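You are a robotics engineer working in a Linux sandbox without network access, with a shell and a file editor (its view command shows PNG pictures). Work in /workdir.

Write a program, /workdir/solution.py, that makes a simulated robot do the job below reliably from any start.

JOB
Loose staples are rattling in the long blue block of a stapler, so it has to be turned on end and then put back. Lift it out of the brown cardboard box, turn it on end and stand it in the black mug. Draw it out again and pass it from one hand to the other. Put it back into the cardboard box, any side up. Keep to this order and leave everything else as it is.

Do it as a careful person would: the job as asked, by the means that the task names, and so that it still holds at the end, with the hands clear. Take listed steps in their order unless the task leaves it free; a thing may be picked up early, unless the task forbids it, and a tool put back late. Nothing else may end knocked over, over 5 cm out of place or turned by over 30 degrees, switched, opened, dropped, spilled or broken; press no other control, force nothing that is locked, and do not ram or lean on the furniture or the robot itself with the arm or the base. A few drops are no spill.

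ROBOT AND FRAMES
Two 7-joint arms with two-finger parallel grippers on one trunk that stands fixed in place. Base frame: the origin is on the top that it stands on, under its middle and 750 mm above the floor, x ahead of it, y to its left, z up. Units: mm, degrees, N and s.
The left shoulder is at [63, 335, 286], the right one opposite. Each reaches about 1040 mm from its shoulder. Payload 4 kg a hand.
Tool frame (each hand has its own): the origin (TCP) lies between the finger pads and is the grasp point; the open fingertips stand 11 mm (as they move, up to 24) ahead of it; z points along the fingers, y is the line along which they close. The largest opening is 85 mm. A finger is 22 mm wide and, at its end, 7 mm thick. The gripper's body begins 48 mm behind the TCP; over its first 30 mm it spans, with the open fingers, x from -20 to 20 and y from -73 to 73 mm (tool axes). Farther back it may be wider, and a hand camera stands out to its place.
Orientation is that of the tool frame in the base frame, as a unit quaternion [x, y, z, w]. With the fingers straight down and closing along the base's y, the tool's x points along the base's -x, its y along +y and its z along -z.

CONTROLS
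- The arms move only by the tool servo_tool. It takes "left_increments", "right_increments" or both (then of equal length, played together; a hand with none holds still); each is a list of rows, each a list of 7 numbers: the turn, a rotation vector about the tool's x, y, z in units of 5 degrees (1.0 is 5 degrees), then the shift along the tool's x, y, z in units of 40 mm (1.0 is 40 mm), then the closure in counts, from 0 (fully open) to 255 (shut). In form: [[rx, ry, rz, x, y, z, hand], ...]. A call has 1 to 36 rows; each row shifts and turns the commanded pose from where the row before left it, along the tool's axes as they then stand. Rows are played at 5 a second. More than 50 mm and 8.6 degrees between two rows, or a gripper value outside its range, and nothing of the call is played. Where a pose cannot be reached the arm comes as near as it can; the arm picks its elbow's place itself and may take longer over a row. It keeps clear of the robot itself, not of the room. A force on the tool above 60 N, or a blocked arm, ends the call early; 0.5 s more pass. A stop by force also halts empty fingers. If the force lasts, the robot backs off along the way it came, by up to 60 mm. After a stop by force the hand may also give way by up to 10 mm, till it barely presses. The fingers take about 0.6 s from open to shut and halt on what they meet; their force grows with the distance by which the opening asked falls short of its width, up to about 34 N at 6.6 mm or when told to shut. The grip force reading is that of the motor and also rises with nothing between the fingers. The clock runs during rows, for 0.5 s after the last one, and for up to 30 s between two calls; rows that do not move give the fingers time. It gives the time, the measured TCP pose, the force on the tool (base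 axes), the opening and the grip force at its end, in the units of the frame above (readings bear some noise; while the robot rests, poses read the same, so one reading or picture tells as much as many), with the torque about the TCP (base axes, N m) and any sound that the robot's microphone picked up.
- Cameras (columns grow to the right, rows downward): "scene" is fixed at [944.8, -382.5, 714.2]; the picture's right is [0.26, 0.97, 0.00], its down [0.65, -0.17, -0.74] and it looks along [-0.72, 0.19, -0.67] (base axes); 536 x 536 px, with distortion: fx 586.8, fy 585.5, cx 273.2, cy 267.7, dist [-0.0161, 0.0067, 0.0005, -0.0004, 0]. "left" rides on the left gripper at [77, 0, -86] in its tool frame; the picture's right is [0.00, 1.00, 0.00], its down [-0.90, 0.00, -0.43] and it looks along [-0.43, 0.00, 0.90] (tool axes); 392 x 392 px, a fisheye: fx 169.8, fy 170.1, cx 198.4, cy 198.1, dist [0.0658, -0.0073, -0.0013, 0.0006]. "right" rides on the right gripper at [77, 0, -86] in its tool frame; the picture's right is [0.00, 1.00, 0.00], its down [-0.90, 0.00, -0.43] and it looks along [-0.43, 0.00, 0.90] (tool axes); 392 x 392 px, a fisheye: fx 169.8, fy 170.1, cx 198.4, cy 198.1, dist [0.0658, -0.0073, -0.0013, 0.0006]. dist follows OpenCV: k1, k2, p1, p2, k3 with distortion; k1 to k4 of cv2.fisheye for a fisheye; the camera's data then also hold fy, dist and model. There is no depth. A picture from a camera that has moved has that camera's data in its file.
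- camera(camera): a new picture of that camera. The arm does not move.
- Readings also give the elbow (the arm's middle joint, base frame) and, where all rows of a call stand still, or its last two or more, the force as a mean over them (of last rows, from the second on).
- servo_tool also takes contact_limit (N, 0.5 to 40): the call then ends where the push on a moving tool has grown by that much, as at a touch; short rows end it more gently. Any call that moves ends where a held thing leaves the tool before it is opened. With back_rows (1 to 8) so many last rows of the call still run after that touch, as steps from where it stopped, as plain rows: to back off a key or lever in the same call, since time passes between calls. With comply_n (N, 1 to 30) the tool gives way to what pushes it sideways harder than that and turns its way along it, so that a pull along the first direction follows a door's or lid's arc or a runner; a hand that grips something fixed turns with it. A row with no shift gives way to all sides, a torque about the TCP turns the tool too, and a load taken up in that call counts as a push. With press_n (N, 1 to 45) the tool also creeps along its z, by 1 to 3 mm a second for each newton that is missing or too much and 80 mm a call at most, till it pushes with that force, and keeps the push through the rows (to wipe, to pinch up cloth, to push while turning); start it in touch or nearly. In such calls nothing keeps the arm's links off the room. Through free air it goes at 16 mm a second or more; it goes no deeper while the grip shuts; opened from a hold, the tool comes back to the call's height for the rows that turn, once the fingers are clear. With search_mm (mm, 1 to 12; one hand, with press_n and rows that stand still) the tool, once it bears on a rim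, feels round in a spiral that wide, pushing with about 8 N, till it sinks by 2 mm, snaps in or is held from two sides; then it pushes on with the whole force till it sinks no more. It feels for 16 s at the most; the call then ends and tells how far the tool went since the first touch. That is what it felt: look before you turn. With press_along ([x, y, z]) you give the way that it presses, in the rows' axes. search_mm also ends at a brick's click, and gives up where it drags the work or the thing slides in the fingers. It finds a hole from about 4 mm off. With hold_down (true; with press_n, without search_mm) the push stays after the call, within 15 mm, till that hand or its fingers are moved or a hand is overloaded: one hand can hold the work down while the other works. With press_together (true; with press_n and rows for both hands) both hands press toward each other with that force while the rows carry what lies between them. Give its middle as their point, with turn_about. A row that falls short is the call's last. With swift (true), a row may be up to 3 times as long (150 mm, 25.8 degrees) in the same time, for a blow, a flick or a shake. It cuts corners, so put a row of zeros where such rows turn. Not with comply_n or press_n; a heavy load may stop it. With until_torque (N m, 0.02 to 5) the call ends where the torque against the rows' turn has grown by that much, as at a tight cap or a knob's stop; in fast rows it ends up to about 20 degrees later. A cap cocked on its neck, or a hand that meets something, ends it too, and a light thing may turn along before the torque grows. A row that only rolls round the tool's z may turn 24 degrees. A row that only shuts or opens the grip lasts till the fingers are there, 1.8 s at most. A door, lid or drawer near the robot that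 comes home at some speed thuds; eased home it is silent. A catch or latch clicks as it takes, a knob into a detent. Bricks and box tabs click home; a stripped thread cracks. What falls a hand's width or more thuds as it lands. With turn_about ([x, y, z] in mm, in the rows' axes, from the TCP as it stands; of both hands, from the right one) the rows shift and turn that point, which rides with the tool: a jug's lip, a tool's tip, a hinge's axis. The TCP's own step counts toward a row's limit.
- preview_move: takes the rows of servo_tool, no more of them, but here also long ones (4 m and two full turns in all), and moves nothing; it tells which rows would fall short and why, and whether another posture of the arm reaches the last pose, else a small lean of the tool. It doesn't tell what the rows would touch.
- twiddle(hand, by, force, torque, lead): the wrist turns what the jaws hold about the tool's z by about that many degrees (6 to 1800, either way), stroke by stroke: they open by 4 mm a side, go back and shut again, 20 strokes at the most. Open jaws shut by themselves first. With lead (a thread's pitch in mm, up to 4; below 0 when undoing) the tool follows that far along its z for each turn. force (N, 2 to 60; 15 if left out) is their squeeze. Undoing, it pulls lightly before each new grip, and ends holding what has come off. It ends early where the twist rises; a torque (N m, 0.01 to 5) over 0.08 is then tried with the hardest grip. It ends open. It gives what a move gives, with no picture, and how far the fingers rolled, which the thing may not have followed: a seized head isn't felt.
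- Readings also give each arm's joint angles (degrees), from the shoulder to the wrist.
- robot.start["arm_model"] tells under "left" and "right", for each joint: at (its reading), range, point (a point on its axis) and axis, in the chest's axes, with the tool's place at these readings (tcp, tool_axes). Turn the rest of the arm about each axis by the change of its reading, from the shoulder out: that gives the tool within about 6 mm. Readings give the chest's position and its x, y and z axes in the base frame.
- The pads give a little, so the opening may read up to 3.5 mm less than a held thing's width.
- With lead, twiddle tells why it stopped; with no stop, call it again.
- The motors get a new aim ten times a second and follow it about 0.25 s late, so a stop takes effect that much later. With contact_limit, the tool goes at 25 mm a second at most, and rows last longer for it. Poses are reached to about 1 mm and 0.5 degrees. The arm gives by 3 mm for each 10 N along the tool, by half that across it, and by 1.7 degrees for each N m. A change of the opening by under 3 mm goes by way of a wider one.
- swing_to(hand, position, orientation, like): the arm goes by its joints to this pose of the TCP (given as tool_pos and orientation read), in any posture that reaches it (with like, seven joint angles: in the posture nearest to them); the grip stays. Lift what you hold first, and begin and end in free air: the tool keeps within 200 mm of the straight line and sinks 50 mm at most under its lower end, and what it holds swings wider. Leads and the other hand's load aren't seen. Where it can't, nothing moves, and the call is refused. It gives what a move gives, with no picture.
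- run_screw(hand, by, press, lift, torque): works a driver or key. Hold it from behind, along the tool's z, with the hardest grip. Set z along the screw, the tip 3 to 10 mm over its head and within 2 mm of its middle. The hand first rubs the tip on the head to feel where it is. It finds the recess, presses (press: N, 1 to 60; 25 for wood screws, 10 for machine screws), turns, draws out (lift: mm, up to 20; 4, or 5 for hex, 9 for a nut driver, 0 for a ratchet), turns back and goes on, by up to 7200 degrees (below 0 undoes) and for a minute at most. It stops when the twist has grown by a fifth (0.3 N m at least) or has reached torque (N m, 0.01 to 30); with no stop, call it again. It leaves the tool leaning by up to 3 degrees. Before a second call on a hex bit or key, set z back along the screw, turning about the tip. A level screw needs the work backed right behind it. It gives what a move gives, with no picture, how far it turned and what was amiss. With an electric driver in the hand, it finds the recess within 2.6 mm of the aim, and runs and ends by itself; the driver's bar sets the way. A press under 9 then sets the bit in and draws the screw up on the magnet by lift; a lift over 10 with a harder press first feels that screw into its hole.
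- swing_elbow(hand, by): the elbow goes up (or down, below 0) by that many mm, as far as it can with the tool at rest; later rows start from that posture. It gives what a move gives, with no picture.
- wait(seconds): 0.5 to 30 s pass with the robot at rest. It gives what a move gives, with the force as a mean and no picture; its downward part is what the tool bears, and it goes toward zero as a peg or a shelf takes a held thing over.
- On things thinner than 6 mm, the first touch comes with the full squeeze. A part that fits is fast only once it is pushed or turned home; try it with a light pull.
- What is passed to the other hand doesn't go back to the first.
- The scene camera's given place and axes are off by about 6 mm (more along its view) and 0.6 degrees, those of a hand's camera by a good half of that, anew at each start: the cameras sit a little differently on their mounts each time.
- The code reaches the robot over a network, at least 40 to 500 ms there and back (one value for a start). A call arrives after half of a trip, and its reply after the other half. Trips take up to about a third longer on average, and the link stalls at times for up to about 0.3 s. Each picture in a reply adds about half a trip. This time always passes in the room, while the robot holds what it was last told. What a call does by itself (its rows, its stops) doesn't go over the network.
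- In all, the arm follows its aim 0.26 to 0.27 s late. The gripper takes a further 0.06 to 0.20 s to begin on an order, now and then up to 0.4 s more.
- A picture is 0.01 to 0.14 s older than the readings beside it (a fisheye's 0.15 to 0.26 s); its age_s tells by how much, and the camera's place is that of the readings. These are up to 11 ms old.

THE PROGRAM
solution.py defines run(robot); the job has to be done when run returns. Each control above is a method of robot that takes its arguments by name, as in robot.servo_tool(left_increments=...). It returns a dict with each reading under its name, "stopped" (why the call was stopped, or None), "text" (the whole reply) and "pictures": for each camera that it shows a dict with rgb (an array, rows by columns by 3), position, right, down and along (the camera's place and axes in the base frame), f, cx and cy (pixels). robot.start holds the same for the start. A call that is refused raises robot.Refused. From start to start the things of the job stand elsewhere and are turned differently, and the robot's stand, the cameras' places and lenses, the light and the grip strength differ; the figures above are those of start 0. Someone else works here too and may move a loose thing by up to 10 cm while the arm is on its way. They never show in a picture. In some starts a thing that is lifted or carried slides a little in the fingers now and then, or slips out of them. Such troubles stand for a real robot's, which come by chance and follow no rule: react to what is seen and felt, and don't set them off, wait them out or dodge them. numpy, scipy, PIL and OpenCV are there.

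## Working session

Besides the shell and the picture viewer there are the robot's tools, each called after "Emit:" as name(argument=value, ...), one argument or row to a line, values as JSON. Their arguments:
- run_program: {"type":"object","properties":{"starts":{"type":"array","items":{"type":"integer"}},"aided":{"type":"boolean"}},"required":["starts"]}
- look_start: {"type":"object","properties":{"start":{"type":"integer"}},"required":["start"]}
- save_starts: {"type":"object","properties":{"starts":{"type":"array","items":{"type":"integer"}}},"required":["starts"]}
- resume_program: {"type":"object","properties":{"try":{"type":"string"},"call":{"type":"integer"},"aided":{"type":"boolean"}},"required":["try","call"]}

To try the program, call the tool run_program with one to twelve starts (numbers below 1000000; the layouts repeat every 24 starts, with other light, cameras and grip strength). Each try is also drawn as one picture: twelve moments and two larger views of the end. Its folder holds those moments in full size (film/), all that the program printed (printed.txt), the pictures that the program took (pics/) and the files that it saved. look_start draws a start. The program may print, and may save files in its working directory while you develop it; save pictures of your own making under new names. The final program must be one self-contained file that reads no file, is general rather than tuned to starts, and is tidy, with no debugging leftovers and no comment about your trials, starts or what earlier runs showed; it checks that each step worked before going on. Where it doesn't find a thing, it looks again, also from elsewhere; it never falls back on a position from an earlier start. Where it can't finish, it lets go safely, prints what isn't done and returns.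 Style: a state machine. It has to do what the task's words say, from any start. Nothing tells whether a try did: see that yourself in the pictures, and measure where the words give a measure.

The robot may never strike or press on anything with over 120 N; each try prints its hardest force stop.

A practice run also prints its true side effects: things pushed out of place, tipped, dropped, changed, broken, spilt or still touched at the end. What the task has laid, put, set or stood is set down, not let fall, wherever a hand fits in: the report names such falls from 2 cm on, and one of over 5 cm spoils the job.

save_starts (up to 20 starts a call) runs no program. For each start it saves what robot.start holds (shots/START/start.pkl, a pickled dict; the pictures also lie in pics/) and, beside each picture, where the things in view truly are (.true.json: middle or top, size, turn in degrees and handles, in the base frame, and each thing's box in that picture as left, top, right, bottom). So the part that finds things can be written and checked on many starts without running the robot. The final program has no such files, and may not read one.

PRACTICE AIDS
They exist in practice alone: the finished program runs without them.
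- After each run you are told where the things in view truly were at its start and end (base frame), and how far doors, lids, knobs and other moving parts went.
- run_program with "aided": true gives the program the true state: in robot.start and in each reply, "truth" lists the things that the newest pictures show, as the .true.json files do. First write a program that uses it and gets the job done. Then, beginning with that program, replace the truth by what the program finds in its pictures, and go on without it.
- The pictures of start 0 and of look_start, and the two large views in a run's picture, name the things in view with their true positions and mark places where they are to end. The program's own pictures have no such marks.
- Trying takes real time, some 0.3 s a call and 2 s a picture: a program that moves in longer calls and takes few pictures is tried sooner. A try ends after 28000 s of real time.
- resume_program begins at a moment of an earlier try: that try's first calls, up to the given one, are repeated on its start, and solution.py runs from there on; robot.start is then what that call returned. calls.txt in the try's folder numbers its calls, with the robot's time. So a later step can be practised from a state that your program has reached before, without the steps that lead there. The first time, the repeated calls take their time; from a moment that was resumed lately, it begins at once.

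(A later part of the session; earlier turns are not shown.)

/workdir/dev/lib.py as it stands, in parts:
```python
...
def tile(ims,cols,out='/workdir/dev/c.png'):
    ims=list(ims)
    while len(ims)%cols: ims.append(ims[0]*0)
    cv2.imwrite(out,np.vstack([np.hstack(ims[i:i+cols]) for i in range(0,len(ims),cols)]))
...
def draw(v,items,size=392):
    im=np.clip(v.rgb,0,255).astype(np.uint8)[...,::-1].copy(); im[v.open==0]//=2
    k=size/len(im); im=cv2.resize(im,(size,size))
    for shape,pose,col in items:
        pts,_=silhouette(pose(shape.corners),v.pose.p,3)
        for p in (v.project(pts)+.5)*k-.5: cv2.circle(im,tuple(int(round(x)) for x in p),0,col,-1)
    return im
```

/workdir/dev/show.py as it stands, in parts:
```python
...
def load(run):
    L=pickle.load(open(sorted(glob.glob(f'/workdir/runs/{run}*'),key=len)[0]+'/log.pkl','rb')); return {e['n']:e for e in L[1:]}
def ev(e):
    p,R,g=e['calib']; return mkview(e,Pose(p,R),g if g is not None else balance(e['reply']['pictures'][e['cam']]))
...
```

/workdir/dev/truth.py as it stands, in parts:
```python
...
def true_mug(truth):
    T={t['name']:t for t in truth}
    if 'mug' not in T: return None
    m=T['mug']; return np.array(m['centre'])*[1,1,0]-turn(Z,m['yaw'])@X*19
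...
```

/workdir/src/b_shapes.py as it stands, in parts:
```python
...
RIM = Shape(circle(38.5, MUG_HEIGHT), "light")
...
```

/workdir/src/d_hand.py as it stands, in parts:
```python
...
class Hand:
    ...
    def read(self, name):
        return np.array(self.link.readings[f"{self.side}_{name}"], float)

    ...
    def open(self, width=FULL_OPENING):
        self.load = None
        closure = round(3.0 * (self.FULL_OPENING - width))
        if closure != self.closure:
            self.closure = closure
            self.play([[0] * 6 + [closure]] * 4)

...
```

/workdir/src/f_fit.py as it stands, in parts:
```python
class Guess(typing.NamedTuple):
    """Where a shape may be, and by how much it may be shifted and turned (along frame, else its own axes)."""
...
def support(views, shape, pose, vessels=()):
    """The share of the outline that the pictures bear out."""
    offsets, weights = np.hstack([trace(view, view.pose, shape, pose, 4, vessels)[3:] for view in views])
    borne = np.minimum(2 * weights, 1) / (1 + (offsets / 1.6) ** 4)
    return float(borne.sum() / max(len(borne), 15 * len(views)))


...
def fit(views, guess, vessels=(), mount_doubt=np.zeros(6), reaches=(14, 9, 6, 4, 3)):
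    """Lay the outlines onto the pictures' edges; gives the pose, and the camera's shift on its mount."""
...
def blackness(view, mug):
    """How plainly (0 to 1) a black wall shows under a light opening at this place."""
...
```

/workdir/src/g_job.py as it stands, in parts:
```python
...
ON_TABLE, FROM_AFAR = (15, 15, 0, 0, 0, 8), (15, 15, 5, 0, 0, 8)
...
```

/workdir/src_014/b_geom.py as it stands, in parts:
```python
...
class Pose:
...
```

```bash
cd /workdir && sed -n 331,800p src/g_job.py
```

```text
        taker.open(grip.opening)
        taker.travel(scene.stapler @ grip.tool @ Pose(-Z * 150))
        try:
            for _ in range(2):
                giver.check_load()
                if self.gap_between_hands(grip) < 3:
                    raise Trouble("the stapler has slid too far")
                taker.move(self.approach(scene.stapler @ grip.tool)[0])
                before = scene.stapler @ grip.tool
                scene.track_load(giver)
                if before.gap(scene.stapler @ grip.tool)[0] < 4:
                    break
            self.take_hold(taker, grip)
        except Trouble:
            taker.open(grip.opening)
            taker.move(taker.pose @ Pose(-Z * 80))
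            raise
        giver.let_go()
        taker.check_load()
        self.to_do.remove(State.PASS_OVER)
        giver.move(giver.pose @ Pose(-Z * 90))
        giver.park()
        taker.check_load()
        scene.track_load(taker)
        return State.PUT_BACK

    def put_back(self):
        self.lay_in_box(self.taker)
        return State.CHECK

    def check(self):
        scene, hand = self.scene, self.taker
        hand.move(hand.pose.shifted(Z * 70))
        scene.box = scene.track(hand.view(), BOX, scene.box, "box")
        scene.track_stapler(hand)
        corners = scene.stapler(BASE.corners * [0.95, 0.8, 1])
        if not scene.over_box(corners).all() or corners[:, 2].max() > BOX_HEIGHT:
            raise Trouble("the stapler does not lie flat in the box")
        hand.park()
        return State.DONE

    def recover(self):
        scene = self.scene
        self.get_clear()
        if self.giver is None:
            return State.SURVEY
        hand = self.worker
        scene.make_way(hand)
        if hand.load is None or self.to_do[0] is not State.STAND_IN_MUG:
            scene.find_box()
        if hand is self.giver:
            scene.find_mug()
        if hand.load is None:
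            scene.find_stapler(hand)
            return State.PICK_UP
        scene.track_load(hand)
        return self.to_do[0]

    # Taking the stapler

    def approach(self, tool):
        """Poses on the fingers' way in to a grip."""
        return [tool @ Pose(-Z * back) for back in np.linspace(self.STANDOFF, 0, 4)]

    def take_hold(self, hand, grip):
        """From the standoff, reach in and close the fingers on the stapler."""
        if hand.feel(self.scene.stapler @ grip.tool, 6) > 5:
            raise Trouble("the fingers met something on their way in")
        width = hand.shut()
        if not grip.widths[0] < width < grip.widths[1]:
            hand.open(grip.opening)
            raise Trouble(f"the fingers closed to {width:.0f} mm")
        load = hand.pose.inverse @ self.scene.stapler
        between = turn_onto(load.R @ grip.tool.R[:, 1], Y)
        hand.load = Pose(R=between) @ load
        hand.load.p[1] -= hand.load(grip.tool.p)[1]

    def lift(self, hand, grip):
        """Lift the stapler clear; if it slides far on the way, set it down again and tell so by False."""
        scene, rest = self.scene, hand.pose @ hand.load
        # Tipping the free end down as it lifts eases the twist on the pads.
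        middle = rest(STAPLER_MIDDLE)
        tip = turn(np.cross(Z, middle - hand.pose.p), 0.45 * (abs(rest.R[2, 0]) < 0.5))
        if hand.feel(Pose(middle + Z * 38, tip) @ hand.pose.shifted(-middle), 10) > 5:
            raise Trouble("the stapler is caught on something")
        for clear in (False, True):
            if clear:
                hand.move(hand.pose.shifted(Z * max(0, -hand.headroom(hand.pose))))
            scene.track_load(hand)
            slide, pivot = grip.tool.gap(hand.load.inverse)
            if slide > 15 and scene.room([rest @ hand.load.inverse], grip.opening) > 0:
                print(f"The stapler slid by {slide:.0f} mm and turned by {pivot:.0f} degrees; gripping it anew.")
                hand.feel(rest.shifted(Z * scene.over_floor(scene.stapler)) @ hand.load.inverse, 10)
                self.set_down(hand, rest)
                return False
        return True

    def gap_between_hands(self, grip):
        """The least gap between the hands, in the stapler's frame, as one comes and the other leaves."""
        holding = self.giver.load.inverse
        pairs = ([(holding, pose) for pose in self.approach(grip.tool)]
                 + [(pose, grip.tool) for pose in self.approach(holding)])
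        blocks = hand_blocks(grip.opening + 5)
        points = block_points(blocks, 4)
        return min(block_distance(blocks, (a.inverse @ b)(points)) for pair in pairs for a, b in (pair, pair[::-1]))

    def offers(self, grip):
        """Poses of the stapler low over the box in which each hand comes from above and its own side."""
        giving, taking = self.giver.load.inverse.R[:, 2], grip.tool.R[:, 2]
        across = unit(self.taker.arm.shoulder - self.giver.arm.shoulder)
        even = Rotation.align_vectors([-Z, across], unit([giving + taking, giving - taking]))[0].as_matrix()
        for swing in (0, 20, -20, 45, -45):
            for tip in (25, 12, 0, -15):
                axes = turn(Z, swing) @ turn(np.cross(Z, across), tip) @ even
                pose = Pose(self.scene.box.p, axes) @ Pose(-Z * 28)
                low = min(self.giver.lowest(pose @ self.giver.load.inverse), self.taker.lowest(pose @ grip.tool))
                yield pose.shifted(Z * (CLUTTER_HEIGHT + 5 - low))

    # Putting it down

    def set_down(self, hand, rest):
        """Lower the stapler until it bears in the given pose, let go and back away."""
        if not 2 < hand.feel(rest.shifted(-Z * 12) @ hand.load.inverse, 5) < 22:
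            raise Trouble("the stapler did not come to rest where it should")
        self.scene.stapler = self.scene.grounded(hand.pose @ hand.load)
        hand.let_go()
        hand.move(hand.pose @ Pose(-Z * self.STANDOFF))

    def lower_into_mug(self, hand):
        scene = self.scene
        end = 1 if hand.load.inverse.p[0] < 0 else -1

        def tool(heading, tip):
            middle = np.interp(tip, (MUG_FLOOR, MUG_HEIGHT), (26.5, 21 if end > 0 else 26.5))
            return upended(scene.mug, heading, end, tip, middle) @ hand.load.inverse

        def rate(heading):
            room = scene.room([tool(heading, MUG_FLOOR)], hand.release_width)
            ease = hand.ease(tool(heading, MUG_HEIGHT + 20), tool(heading, MUG_FLOOR))
            return min(ease, 30, 10 * room) - 0.02 * hand.pose.gap(tool(heading, MUG_HEIGHT))[1]

        heading = choose(range(0, 360, 15), rate, np.inf, 0, "stand the stapler in the mug")
        hand.travel(tool(heading, MUG_HEIGHT + 25))
        for _ in range(3):
            scene.mug = scene.track(scene.track_load(hand), RIM, scene.mug, "mug")
            distance, angle = hand.pose.gap(tool(heading, MUG_HEIGHT + 25))
            if distance < 4 and angle < 2.5:
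                break
            hand.move(tool(heading, MUG_HEIGHT + 25))
        hand.feel(tool(heading, MUG_HEIGHT + 5), 4)
        self.set_down(hand, tool(heading, MUG_FLOOR) @ hand.load)

    def lay_in_box(self, hand):
        scene = self.scene

        def tool(way, height):
            return lying(scene.box, *way).shifted(Z * height) @ hand.load.inverse

        def rate(way):
            room = scene.room([tool(way, 0), tool(way, 25)], hand.release_width)
            return min(room, hand.ease(tool(way, 70), tool(way, 0)) / 2) if room > 0 else room

        ways = sorted(((heading, roll) for heading in (0, 180) for roll in (0, 90, -90)),
                      key=lambda way: hand.pose.gap(tool(way, 0))[1] + abs(way[1]))
        way = choose(ways, rate, 6, 1, "lay the stapler into the box")
        distance, angle = hand.pose.gap(tool(way, 85))
        (hand.move if distance < 60 and angle < 60 else hand.travel)(tool(way, 85))
        scene.track_load(hand)
        scene.box = scene.track(hand.view(past_load=True), BOX, scene.box, "box")
        hand.move(tool(way, 60))
        self.set_down(hand, lying(scene.box, *way))

    def set_aside(self, hand):
        """Put the stapler down in the box or, where the grip does not allow that, in the mug."""
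        try:
            self.lay_in_box(hand)
        except OutOfReach:
            self.lower_into_mug(hand)

    def get_clear(self):
        """Raise the hands straight up, the empty ones first."""
        for hand in sorted(self.scene.hands, key=lambda hand: hand.load is not None):
            with contextlib.suppress(Trouble):
                hand.check_load()
            if hand.load is None and hand.closure == Hand.SHUT and hand.read("opening") > 15:
                hand.let_go()
            if hand.headroom(hand.pose) < -5:
                hand.feel(hand.pose.shifted(-Z * hand.headroom(hand.pose)), 15)
            if hand.load is None:
                hand.open()

    def give_up(self):
        """Set down what is held, in the box if that can be done, and leave the hands clear."""
        hand = self.scene.holder()
        if hand:
            with contextlib.suppress(Trouble):
                self.scene.make_way(hand)
                self.set_aside(hand)
        if hand and hand.load is not None:
            with contextlib.suppress(Trouble):
                hand.feel(hand.pose.shifted(-Z * (hand.lowest(hand.pose) + 10)), 5)
                hand.let_go()
        with contextlib.suppress(Trouble):
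            self.get_clear()
        print("Not done: " + "; ".join(state.value for state in self.to_do) + ".")


def run(robot):
    Job(robot).run()
```

```bash
cd /workdir && cat build.sh && cat dev/rec.py && cat dev/truth.py && cat dev/inj.py && cat dev/plan.py && cat dev/show.py && cat dev/t14.py && cat dev/t15.py; ls dev runs
```

```text
#!/bin/bash
cd /workdir
P="src/a_head.py src/b_geom.py src/b_shapes.py src/e_view.py src/f_fit.py src/c_arm.py src/d_hand.py src/g_job.py"
if [ "$1" = final ]; then cat $P > solution.py; else cat $P dev/truth.py $2 dev/rec.py > solution.py; fi
python3 -c "import ast;ast.parse(open('solution.py').read())" && wc -l solution.py

# ---- development recorder (not part of the final program)
import pickle, traceback, time as _time
JOB=[]
_init=Job.__init__
def _i(s,r): _init(s,r); JOB.append(s)
Job.__init__=_i
def _where():
    return '/'.join(f.name for f in traceback.extract_stack() if f.name in('survey','pick_up','stand_in_mug','pass_over','put_back','check','recover','give_up','find_mug','find_box','calibrate','find_stapler','track_stapler','track_load'))
class Recorder:
    def __init__(s,robot):
        s._r=robot; s.start=robot.start; s.Refused=robot.Refused; s.log=[]; s.state=dict(robot.start); s.n=0; s.truth=None; s.worst={}
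        s.log.append(dict(n=0,note='start',reply=dict(robot.start),state={}))
    def compare(s):
        if not s.truth or not JOB: return
        sc=JOB[0].scene; t=s.truth; s.truth=None; out=[]
        S,M,B=true_stapler(t),true_mug(t),true_box(t)
        if S is not None:
            out.append(f'S* {S.p.round()} {S.R[:,0].round(2)} {S.R[:,2].round(2)} arm {[x["now"] for x in t if x["name"]=="stapler arm"]}')
            if sc.stapler is not None and ('track' in s.note): out.append(f'dS {S.offset_to(sc.stapler).round(1)}'); s.worst['S']=max(s.worst.get('S',0),round(S.gap(sc.stapler)[0],1))
            for h in sc.hands:
                if h.load is not None:
                    g=S.inverse@h.pose; out.append(f'grip {g.p.round()} {math.degrees(math.atan2(g.R[0,2],-g.R[2,2])):.0f}')
        if M is not None and sc.mug is not None: out.append(f'dM {(sc.mug.p-M)[:2].round(1)}')
        if B is not None and sc.box is not None: out.append(f'dB {(sc.box.p-B.p)[:2].round(1)}')
        print('     ',*out)
    def __getattr__(s,name):
        def f(**kw):
            s.compare()
            r=getattr(s._r,name)(**kw); s.n+=1
            s.state.update({k:v for k,v in r.items() if k not in('pictures','truth','text','arm_model')})
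            if name=='camera':
                s.note=_where(); s.truth=r.get('truth'); print(f'  #{s.n} see',kw['camera'],s.note)
                cam={c.name:(c.mount.p,c.mount.R,c.gains) for c in [h.camera for h in JOB[0].scene.hands]+[JOB[0].scene.camera]}[kw['camera']] if JOB else None
                s.log.append(dict(n=s.n,note=s.note,cam=kw['camera'],reply=r,calib=cam,state={k:v for k,v in s.state.items() if k not in('pictures','truth','text','arm_model')}))
            elif name!='preview_move':
                h=kw.get('hand') or ('left' if 'left_increments' in kw else 'right')
                g=lambda k:s.state[h+'_'+k]
                print(f"  #{s.n} {s.state['clock']:.0f} {name[:3]} {h[0]} n={len(kw.get(h+'_increments',[]))} p={[round(x) for x in g('tool_pos')]} F={g('force')} op={g('opening')} J={[round(j) for j in g('joint angles')]} ez={g('elbow')[2]:.0f}".replace(', ',' '), ('STOP: '+r['stopped'].split('; the commanded')[0].split('): ')[-1][:60]) if r['stopped'] else '', *[f'{k}: {v}' for k,v in r.items() if 'sound' in k or 'short' in k or 'heard' in k])
                s.worst['ez']=min(s.worst.get('ez',999),round(g('elbow')[2]))
            return r
        return f
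_run=run
def run(robot):
    global print
    import builtins
    np.set_printoptions(suppress=True)
    out=open('log.txt','w')
    def print(*a,**k):
        builtins.print(*a,file=out,flush=True)
        if str(a[0]).startswith(('Could','The stapler','CRASH','Not done','SUM')): builtins.print(*a)
    rec=Recorder(robot)
    try: _run(rec)
    except Exception: print('CRASH',traceback.format_exc())
    finally:
        print('SUM',rec.n,'calls',round(rec.state['clock']),'s',rec.worst)
        pickle.dump(rec.log,open('log.pkl','wb'))
def true_stapler(truth):
    T={t['name']:t for t in truth}
    if 'stapler' not in T or 'stapler arm' not in T: return None
    a=T['stapler arm']; s=T['stapler']
    y=-unit(a['axis'])
    L=np.array([[0,0,16],[59,0,24],[2,0,41],[-40,0,56.]]); W=np.array([s['centre'],a['pivot'],a['centre'],a['handles'][0]])
    R=Rotation.align_vectors(np.r_[W-W.mean(0),[y*150]],np.r_[L-L.mean(0),[Y*150]])[0].as_matrix()
    return Pose(W.mean(0)-R@L.mean(0),R)
def true_mug(truth):
    T={t['name']:t for t in truth}
    if 'mug' not in T: return None
    m=T['mug']; return np.array(m['centre'])*[1,1,0]-turn(Z,m['yaw'])@X*19
def true_box(truth):
    T={t['name']:t for t in truth}
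    if 'packing box' not in T: return None
    m=T['packing box']; return Pose(np.array(m['centre'])*[1,1,0],turn(Z,m['yaw']))
def side_grip(u,n,th):
    return Pose([u,0,n],turn(Y,-th)@np.diag([1.,-1,-1]))

# each start gets one scenario, by its scene camera's focal length
_job_run=run
def run(robot):
    key=round(float(robot.start['pictures']['scene']['f']),1)
    name=PLAN[key]; print('SUM scenario',name)
    job=Job(robot); sc=job.scene; link=sc.camera.link; done=[]
    def once(owner,method,action,when=lambda *a:True,before=False):
        orig=getattr(owner,method)
        def f(*a,**k):
            go=not done.count(action) and when(*a)
            if go and before: done.append(action); action(*a)
            r=orig(*a,**k)
            if go and not before: done.append(action); action(*a)
            return r
        setattr(owner,method,f)
    def drop(hand):
        link.call('servo_tool',**{hand.side+'_increments':[[0]*6+[60]]*4+[[0]*6+[255]]*5})
    def put(S):
        def f(*a):
            h=sc.holder(); T=S()@h.load.inverse; h.travel(T.shifted(Z*60)); h.move(T); drop(h); h.check_load()
        return f
    st=lambda s:(lambda *a: job.to_do[0] is s)
    for what in name.split('+'):
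        if what=='mugmoved': once(job,'survey',lambda:setattr(sc,'mug',sc.mug.shifted([55,-70,0] if sc.mug.p[0]<520 else [-70,-55,0])))
        if what=='mugmoved2': once(job,'survey',lambda:setattr(sc,'mug',sc.mug.shifted([-18,-20,0])))
        if what=='boxmoved': once(job,'survey',lambda:(setattr(sc,'box',sc.box.shifted([60,-10,0])),setattr(sc,'stapler',sc.stapler.shifted([60,-10,0]))))
        if what=='boxmovedlate': once(job,'pass_over',lambda:setattr(sc,'box',sc.box.shifted([-50,-40,0])))
        if what=='mugmovedfull': once(job,'stand_in_mug',lambda:(setattr(sc,'mug',sc.mug.shifted([40,-40,0])),setattr(sc,'stapler',sc.stapler.shifted([40,-40,0])),job.giver.move(job.giver.pose.shifted(Z*120)),job.giver.park()))
        if what=='droplift': once(job,'lift',lambda h,g:drop(h),st(State.STAND_IN_MUG))
        if what=='dropdraw': once(job,'lift',lambda h,g:drop(h),st(State.PASS_OVER))
        if what=='dropoffer': once(job.scene,'track_load',lambda h:drop(h),lambda h:job.to_do[0] is State.PASS_OVER and np.linalg.norm((h.pose.p-sc.box.p)[:2])<80)
        if what=='droptaker': once(job,'pass_over',lambda:drop(job.taker))
        if what=='side': once(job,'lift',put(lambda:Pose(sc.box.p+Z*62,sc.box.R@turn(X,62*SIDE)@turn(Y,8))@Pose(-STAPLER_MIDDLE)),st(State.STAND_IN_MUG))
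        if what=='table': once(job,'lift',put(lambda:Pose([sc.box.p[0]+150,-100,90],turn(Z,60)@turn(Y,50))@Pose(-STAPLER_MIDDLE)),st(State.STAND_IN_MUG))
        if what=='mirror': job.GRIPS={**job.GRIPS,State.STAND_IN_MUG:[g for g in TURNING_GRIPS if g.tool.p[0]>0]}
        if what=='regrip':
            _lift=job.lift; seen=[]
            def lift(h,g):
                if job.to_do[0] not in seen: seen.append(job.to_do[0]); g=Grip(g.tool.shifted(X*20),g.opening,g.widths)
                return _lift(h,g)
            job.lift=lift
    job.run()
SIDE=1
PLAN={614.3: 'mugmoved+boxmovedlate', 557.0: 'boxmoved+mugmovedfull', 623.7: 'droplift+dropdraw', 566.8: 'dropoffer+droptaker', 557.9: 'side', 674.6: 'mirror+regrip', 577.3: 'table+mugmoved2'}
import sys,pickle
P={}
for a in sys.argv[1:]:
    s,n=a.split('='); P[round(float(pickle.load(open(f'/workdir/shots/{s}/start.pkl','rb'))['pictures']['scene']['f']),1)]=n
assert len(P)==len(sys.argv)-1
open('/workdir/dev/inj.py','w').write(open('/workdir/dev/exp_inject.py').read()+f'PLAN={P}\n')
exec(open('/workdir/dev/lib.py').read())
def load(run):
    L=pickle.load(open(sorted(glob.glob(f'/workdir/runs/{run}*'),key=len)[0]+'/log.pkl','rb')); return {e['n']:e for e in L[1:]}
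def ev(e):
    p,R,g=e['calib']; return mkview(e,Pose(p,R),g if g is not None else balance(e['reply']['pictures'][e['cam']]))
if __name__=='__main__' and len(sys.argv)>1:
    L=load(sys.argv[1]); ns=[int(a) for a in sys.argv[2:]] or list(L)[:30]; ims=[]
    for n in ns:
        e=L[n]; im=cv2.resize(e['reply']['pictures'][e['cam']]['rgb'][...,::-1],(392,392) if len(ns)<=8 else (280,280),interpolation=cv2.INTER_AREA).copy()
        cv2.putText(im,f"{n} {e['cam'][0]} {e['note'][-26:]}",(2,12),0,0.45,(0,0,255),1); ims.append(im)
    tile(ims,min(len(ims),4 if len(ns)<=8 else 6))
import sys; sys.argv=['x']
exec(open('/workdir/dev/t11.py').read())
from multiprocessing import Pool
def light(v,k):
    lo=v.rgb.min(2); hi=v.rgb.max(2)
    v.maps['light']=np.log(np.minimum(v.rgb[...,1],v.rgb[...,2])+12) if k<0 else np.log(lo+12)-k*(hi-lo)/(hi+12)
KS=(-1,0,0.5,1.0)
def one(d):
    run=os.path.basename(d); L=load(run); out=[]
    es=[e for e in L.values() if e['cam']!='scene' and ('find_mug' in e['note'] or 'stand_in_mug/track_load' in e['note'])]
    es=es[:8]+es[8::9][:6]
    for e in es:
        T=e['reply']['truth']; M=true_mug(T); S=true_stapler(T)
        if M is None: continue
        v=ev(e)
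        if v.shows(v.project(M+RIM.corners)).mean()<.75: continue
        full=S is not None and np.linalg.norm((S.p-M)[:2])<60 and S.p[2]<100
        r=[]
        for k in KS:
            light(v,k); F=fit([v],Guess(RIM,Pose(M+[4,-3,0]),ON_TABLE))[0]; r+= [support([v],RIM,F),np.linalg.norm(F.p-M)]
        out.append(('full' if full else 'empty',r))
    cal=[e for e in L.values() if 'calibrate' in e['note']][:6]
    for grp in (cal[:3],cal[3:]):
        if len(grp)<3: continue
        M=true_mug(sum([e['reply']['truth'] for e in L.values()][:12],[])); vs=[ev(grp[0]),ev(grp[2])]
        for pl in likely_places(vs[0],RIM,95,4)+likely_places(vs[1],RIM,95,4):
            if M is None or np.linalg.norm(pl.p-M)<40 or min(v.shows(v.project(pl(RIM.corners))).mean() for v in vs)<.75: continue
            r=[]
            for k in KS:
                for v in vs: light(v,k)
                F=fit(vs,Guess(RIM,pl,ON_TABLE))[0]; r+=[support(vs,RIM,F),min(support([v],RIM,F) for v in vs)]
            out.append(('false',r))
    return out
R=sum(Pool(6).map(one,sorted(glob.glob('/workdir/runs/01[4-7]_*'))),[])
for kind in ('empty','full','false'):
    A=np.array([r for k,r in R if k==kind]); print(kind,len(A))
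    for i,k in enumerate(KS): print('  k',k,np.percentile(A[:,2*i],[0,2,10,50,90,98,100]),np.percentile(A[:,2*i+1],[50,90,100]))
import sys; sys.argv=['x']
exec(open('/workdir/dev/t11.py').read())
R=collections.defaultdict(list); ims=[]
for d in sorted(glob.glob('/workdir/runs/01[57]_*')):
    run=os.path.basename(d); L=load(run)
    for n,e in L.items():
        T=e['reply']['truth']; M=true_mug(T); B=true_box(T); S=true_stapler(T)
        if e['note']=='stand_in_mug/track_load' and M is not None and np.linalg.norm((S(STAPLER_MIDDLE)-M)[:2])<15:
            v=ev(e); F=fit([v],Guess(RIM,Pose(M+[2,1,0]),ON_TABLE))[0]; R['rim'].append(support([v],RIM,F)); R['rim err'].append(np.linalg.norm(F.p-M))
            if len(ims)<4: ims.append(draw(v,[(RIM,F,(0,255,0))]))
            for sh in ([30,0,0],[0,30,0],[-30,0,0],[0,-30,0],[15,15,0],[-15,-15,0],[50,-50,0]):
                F=fit([v],Guess(RIM,Pose(M+sh),ON_TABLE))[0]
                if np.linalg.norm(F.p-M)>6: R['rim false'].append(support([v],RIM,F))
        if e['note'] in('put_back','check') and B is not None:
            v=ev(e); F=fit([v],Guess(BOX,B,ON_TABLE))[0]; s=support([v],BOX,F); R['box '+e['note']].append(s)
            if s<.6 and len(ims)<8: ims.append(draw(v,[(BOX,F,(0,255,0))]))
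            for sh in ([30,0,0],[0,40,0],[-30,0,0],[0,-40,0],[50,-50,0]):
                F=fit([v],Guess(BOX,B.shifted(sh),ON_TABLE))[0]
                if F.gap(B)[0]>8: R['box false '+e['note']].append(support([v],BOX,F))
    cal=[e for e in L.values() if 'calibrate' in e['note']][:6]; B=true_box(cal[0]['reply']['truth'])
    for g in (cal[:3],cal[3:]):
        vs=[ev(g[0]),ev(g[2])]; F=fit(vs,Guess(BOX,B,ON_TABLE))[0]; R['box2'].append(support(vs,BOX,F)); R['box2min'].append(min(support([v],BOX,F) for v in vs))
        for pl in likely_places(vs[0],BOX,50,3):
            F=fit(vs,Guess(BOX,pl,ON_TABLE))[0]
            if F.gap(B)[0]>10: R['box2 false'].append(support(vs,BOX,F))
for k,a in R.items(): print(k,len(a),np.percentile(a,[0,10,50,90,100]))
tile(ims,4)
dev:
base.py
brief.sh
c.png
cam.py
crop.py
ed.py
ex1.py
ex2.py
ex3.py
exp_drop.py
exp_grip.py
exp_inject.py
inj.py
l0.png
lib.py
mo.pkl
plan.py
proto.py
r0.png
rec.py
s0.png
s1.png
shape.pkl
shape.py
sheet.py
show.py
summ.py
t.py
t1.py
t10.py
t11.py
t12.py
t13.py
t14.py
t15.py
t2.py
t3.py
t4.py
t5.py
t6.py
t7.py
t8.py
t9.py
truth.py
v1.py

runs:
003_start0
004_start0
005_start0
006_start0
007_start0
008_start0
009_start1
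009_start10
009_start11
009_start12
009_start2
009_start3
009_start4
009_start5
009_start6
009_start7
009_start8
009_start9
010_start3
011_start3
012_start3
013_start3
014_start11
014_start12
014_start13
014_start14
014_start15
014_start16
014_start3
014_start5
014_start6
014_start8
015_start11
015_start12
015_start15
015_start17
015_start3
015_start8
016_start13
016_start14
016_start3
016_start5
017_start18
017_start19
017_start20
017_start21
017_start22
017_start23
017_start24
```

```bash
cd /workdir && cat dev/lib.py dev/t11.py; for s in 19 20 22 23 24; do echo == $s; cat runs/017_start$s/printed.txt | head -20; done
```

```text
import pickle, glob, os, sys, json
for f in sorted(glob.glob('/workdir/src/[a-g]_*.py')): exec(open(f).read())
exec(open('/workdir/dev/truth.py').read())
np.set_printoptions(precision=2,suppress=True,linewidth=160)
def shot(s):
    d=pickle.load(open(f'/workdir/shots/{s}/start.pkl','rb')); T=[]
    for c in ('scene','left','right'): T+=json.load(open(f'/workdir/shots/{s}/pics/000_{c}.true.json'))['things']
    d['truth']=T; return d
def tile(ims,cols,out='/workdir/dev/c.png'):
    ims=list(ims)
    while len(ims)%cols: ims.append(ims[0]*0)
    cv2.imwrite(out,np.vstack([np.hstack(ims[i:i+cols]) for i in range(0,len(ims),cols)]))
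def hand_pose(st,side): return Pose(st[side+'_tool_pos'],Rotation.from_quat(st[side+'_orientation']).as_matrix())
def balance(pic):
    v=View(pic); g=np.stack(np.meshgrid(np.arange(250,700,5.),np.arange(-400,100,5.),[0.]),-1)[:,:,0]
    px=v.project(g); c=v.sample(v.rgb,px)[v.shows(px)&((px[...,1]<230)|(not v.fisheye))]; cl=np.median(c,0); return np.clip(cl.mean()/cl,.8,1.25)
def mkview(e,mount=Pose(),gains=(1,1,1)):
    cam=e['cam']; bl=[]
    if cam!='scene':
        P=hand_pose(e['state'],cam); bl=[P(cuboid(*b)) for b in hand_blocks(e['state'][cam+'_opening'])[:7]]
    return View(e['reply']['pictures'][cam],mount,gains,bl)
def draw(v,items,size=392):
    im=np.clip(v.rgb,0,255).astype(np.uint8)[...,::-1].copy(); im[v.open==0]//=2
    k=size/len(im); im=cv2.resize(im,(size,size))
    for shape,pose,col in items:
        pts,_=silhouette(pose(shape.corners),v.pose.p,3)
        for p in (v.project(pts)+.5)*k-.5: cv2.circle(im,tuple(int(round(x)) for x in p),0,col,-1)
    return im
import sys,time; A=sys.argv[1:]; sys.argv=['x']
exec(open('/workdir/dev/show.py').read())
def mkscene(truth):
    sc=Scene.__new__(Scene); sc.box=true_box(truth) or Pose([0,900,0]); m=true_mug(truth); sc.mug=Pose(m if m is not None else [0,900,0])
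    sc.vessels=[(BOX_HEIGHT,sc.over_box),(MUG_HEIGHT,sc.over_mug)]; return sc
class FH:
    side='x'
    def __init__(s,v,P,load): s.v=v; s.pose=P; s.load=load
    def view(s): return s.v
if __name__=='__main__' and A:
  # in-hand tracking from the previous true load
  for run in A:
    L=load(run); prev=None; out=[]
    for n,e in L.items():
        if 'track_load' not in e['note']: continue
        S=true_stapler(e['reply']['truth'])
        if S is None: continue
        P=hand_pose(e['state'],e['cam']); T=P.inverse@S
        if 'pick_up' in e['note']: prev=(cover_grip(-47,40,1) if abs(S.R[2,0])>.8 else cover_grip(-36,22,1)).tool.shifted(Z*2.5).inverse
        elif prev is None or cam!=e['cam']: prev=T
        cam=e['cam']; sc=mkscene(e['reply']['truth']); v=ev(e); h=FH(v,P,prev); t=time.time()
        try: sc.track_load(h); d=T.offset_to(h.load); r=sc.match([v],Guess(COVER,sc.stapler,(.1,)*6))[0]; out.append(f'#{n} moved {T.gap(prev)[0]:.0f} r={r:.2f} du{d[0]:.0f} dn{d[2]:.0f} dp{d[4]:.0f} {time.time()-t:.1f}s')
        except Trouble: out.append(f'#{n} LOST')
        prev=T
    print(run,' | '.join(out))
== 19
SUM scenario boxmoved+mugmovedfull
Could not take up the stapler: the stapler is not where it was.
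Could not take up the stapler: the stapler is not where it was.
Could not get clear and look again: the mug is not to be seen.
Could not get clear and look again: the mug is not to be seen.
Could not get clear and look again: the mug is not to be seen.
Could not get clear and look again: the mug is not to be seen.
Could not get clear and look again: the mug is not to be seen.
Could not get clear and look again: the mug is not to be seen.
Not done: draw it out and pass it to the other hand; put it back into the box.
SUM 314 calls 583 s {'ez': 502, 'S': np.float64(61.1)}
== 20
SUM scenario droplift+dropdraw
Could not find the things: the mug is not to be seen.
Could not stand the stapler on end in the mug: the stapler slipped out of the right hand.
Could not get clear and look again: the mug is not to be seen.
Could not draw it out and pass it to the other hand: the stapler slipped out of the right hand.
Could not get clear and look again: the mug is not to be seen.
Could not get clear and look again: the mug is not to be seen.
Could not get clear and look again: the mug is not to be seen.
Could not get clear and look again: the mug is not to be seen.
Not done: draw it out and pass it to the other hand; put it back into the box.
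SUM 389 calls 689 s {'ez': 496, 'S': np.float64(1.9)}
== 22
SUM scenario side
Could not take up the stapler: the right hand does not reach [ 532. -121.  135.].
Could not get clear and look again: the mug is not to be seen.
Could not get clear and look again: the mug is not to be seen.
Could not get clear and look again: the mug is not to be seen.
Could not get clear and look again: the mug is not to be seen.
Could not get clear and look again: the mug is not to be seen.
Could not get clear and look again: the mug is not to be seen.
Could not get clear and look again: the mug is not to be seen.
Not done: stand the stapler on end in the mug; draw it out and pass it to the other hand; put it back into the box.
SUM 49 calls 126 s {'ez': 370, 'S': np.float64(1.2)}
== 23
SUM scenario mirror+regrip
Could not find the things: the mug is not to be seen.
Could not find the things: the mug is not to be seen.
Could not find the things: the mug is not to be seen.
Could not find the things: the mug is not to be seen.
Could not find the things: the mug is not to be seen.
Could not find the things: the mug is not to be seen.
Could not find the things: the mug is not to be seen.
Not done: stand the stapler on end in the mug; draw it out and pass it to the other hand; put it back into the box.
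SUM 368 calls 662 s {'ez': 600}
== 24
SUM scenario table+mugmoved2
Could not take up the stapler: the stapler slipped out of the right hand.
Could not make sure that it lies in the box: the box is not where it was.
Could not make sure that it lies in the box: the box is not where it was.
Could not make sure that it lies in the box: the box is not where it was.
Could not make sure that it lies in the box: the box is not where it was.
SUM 252 calls 496 s {'ez': 423, 'S': np.float64(5.8)}
```

View /workdir/start0/pics/000_scene.png

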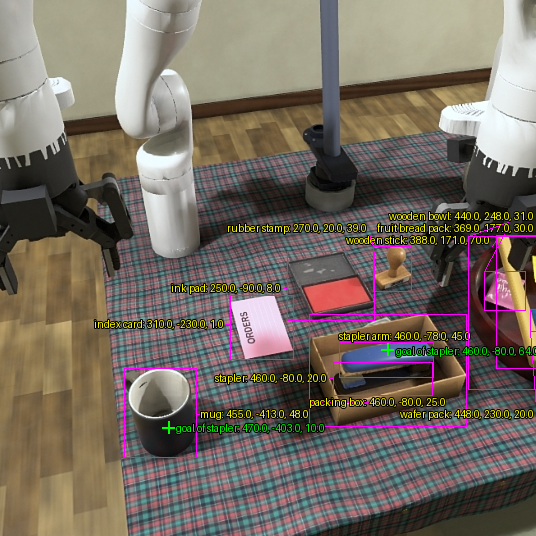

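```bash
cd /workdir && cat > dev/t16.py <<'EOF'
import sys; A=sys.argv[1:]; sys.argv=['x']
exec(open('/workdir/dev/t11.py').read())
run=A[0]; L=load(run); ims=[]
es=[e for e in L.values() if 'find_mug' in e['note']][int(A[1]):int(A[1])+12]
for e in es:
    v=ev(e); M=true_mug(e['reply']['truth']); it=[]; txt=f"{e['n']}"
    if M is not None:
        F=fit([v],Guess(RIM,Pose(M+[3,-2,0]),FROM_AFAR))[0]; it=[(RIM,F,(0,255,0))]; txt+=f" s{support([v],RIM,F):.2f} b{blackness(v,F):.2f} e{np.linalg.norm(F.p-M):.0f}"
    im=draw(v,it); cv2.putText(im,txt,(2,12),0,0.45,(0,0,255),1); ims.append(im)
tile(ims,4)
EOF
python3 dev/t16.py 017_start23 0
```

```text
Traceback (most recent call last):
  File "/workdir/dev/t16.py", line 3, in <module>
    run=A[0]; L=load(run); ims=[]
        ~^^^
IndexError: list index out of range
```

View /workdir/dev/c.png

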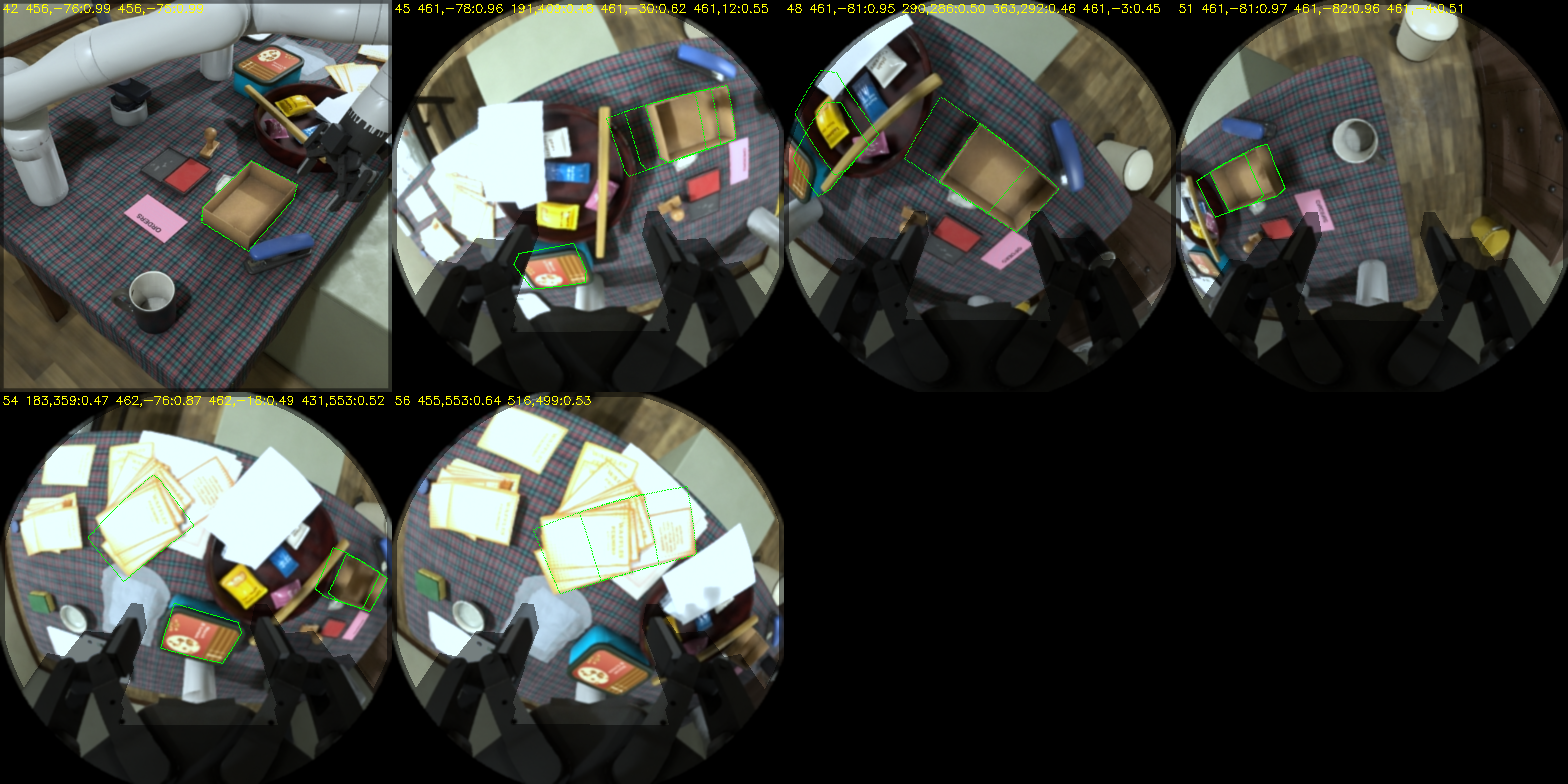

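```bash
cd /workdir && sed -i 's/^import sys; A=sys.argv\[1:\]; sys.argv/import sys; B=sys.argv[1:]; sys.argv/; s/A\[/B[/g' dev/t16.py && python3 dev/t16.py 017_start23 0
```

```text
(no output)
```

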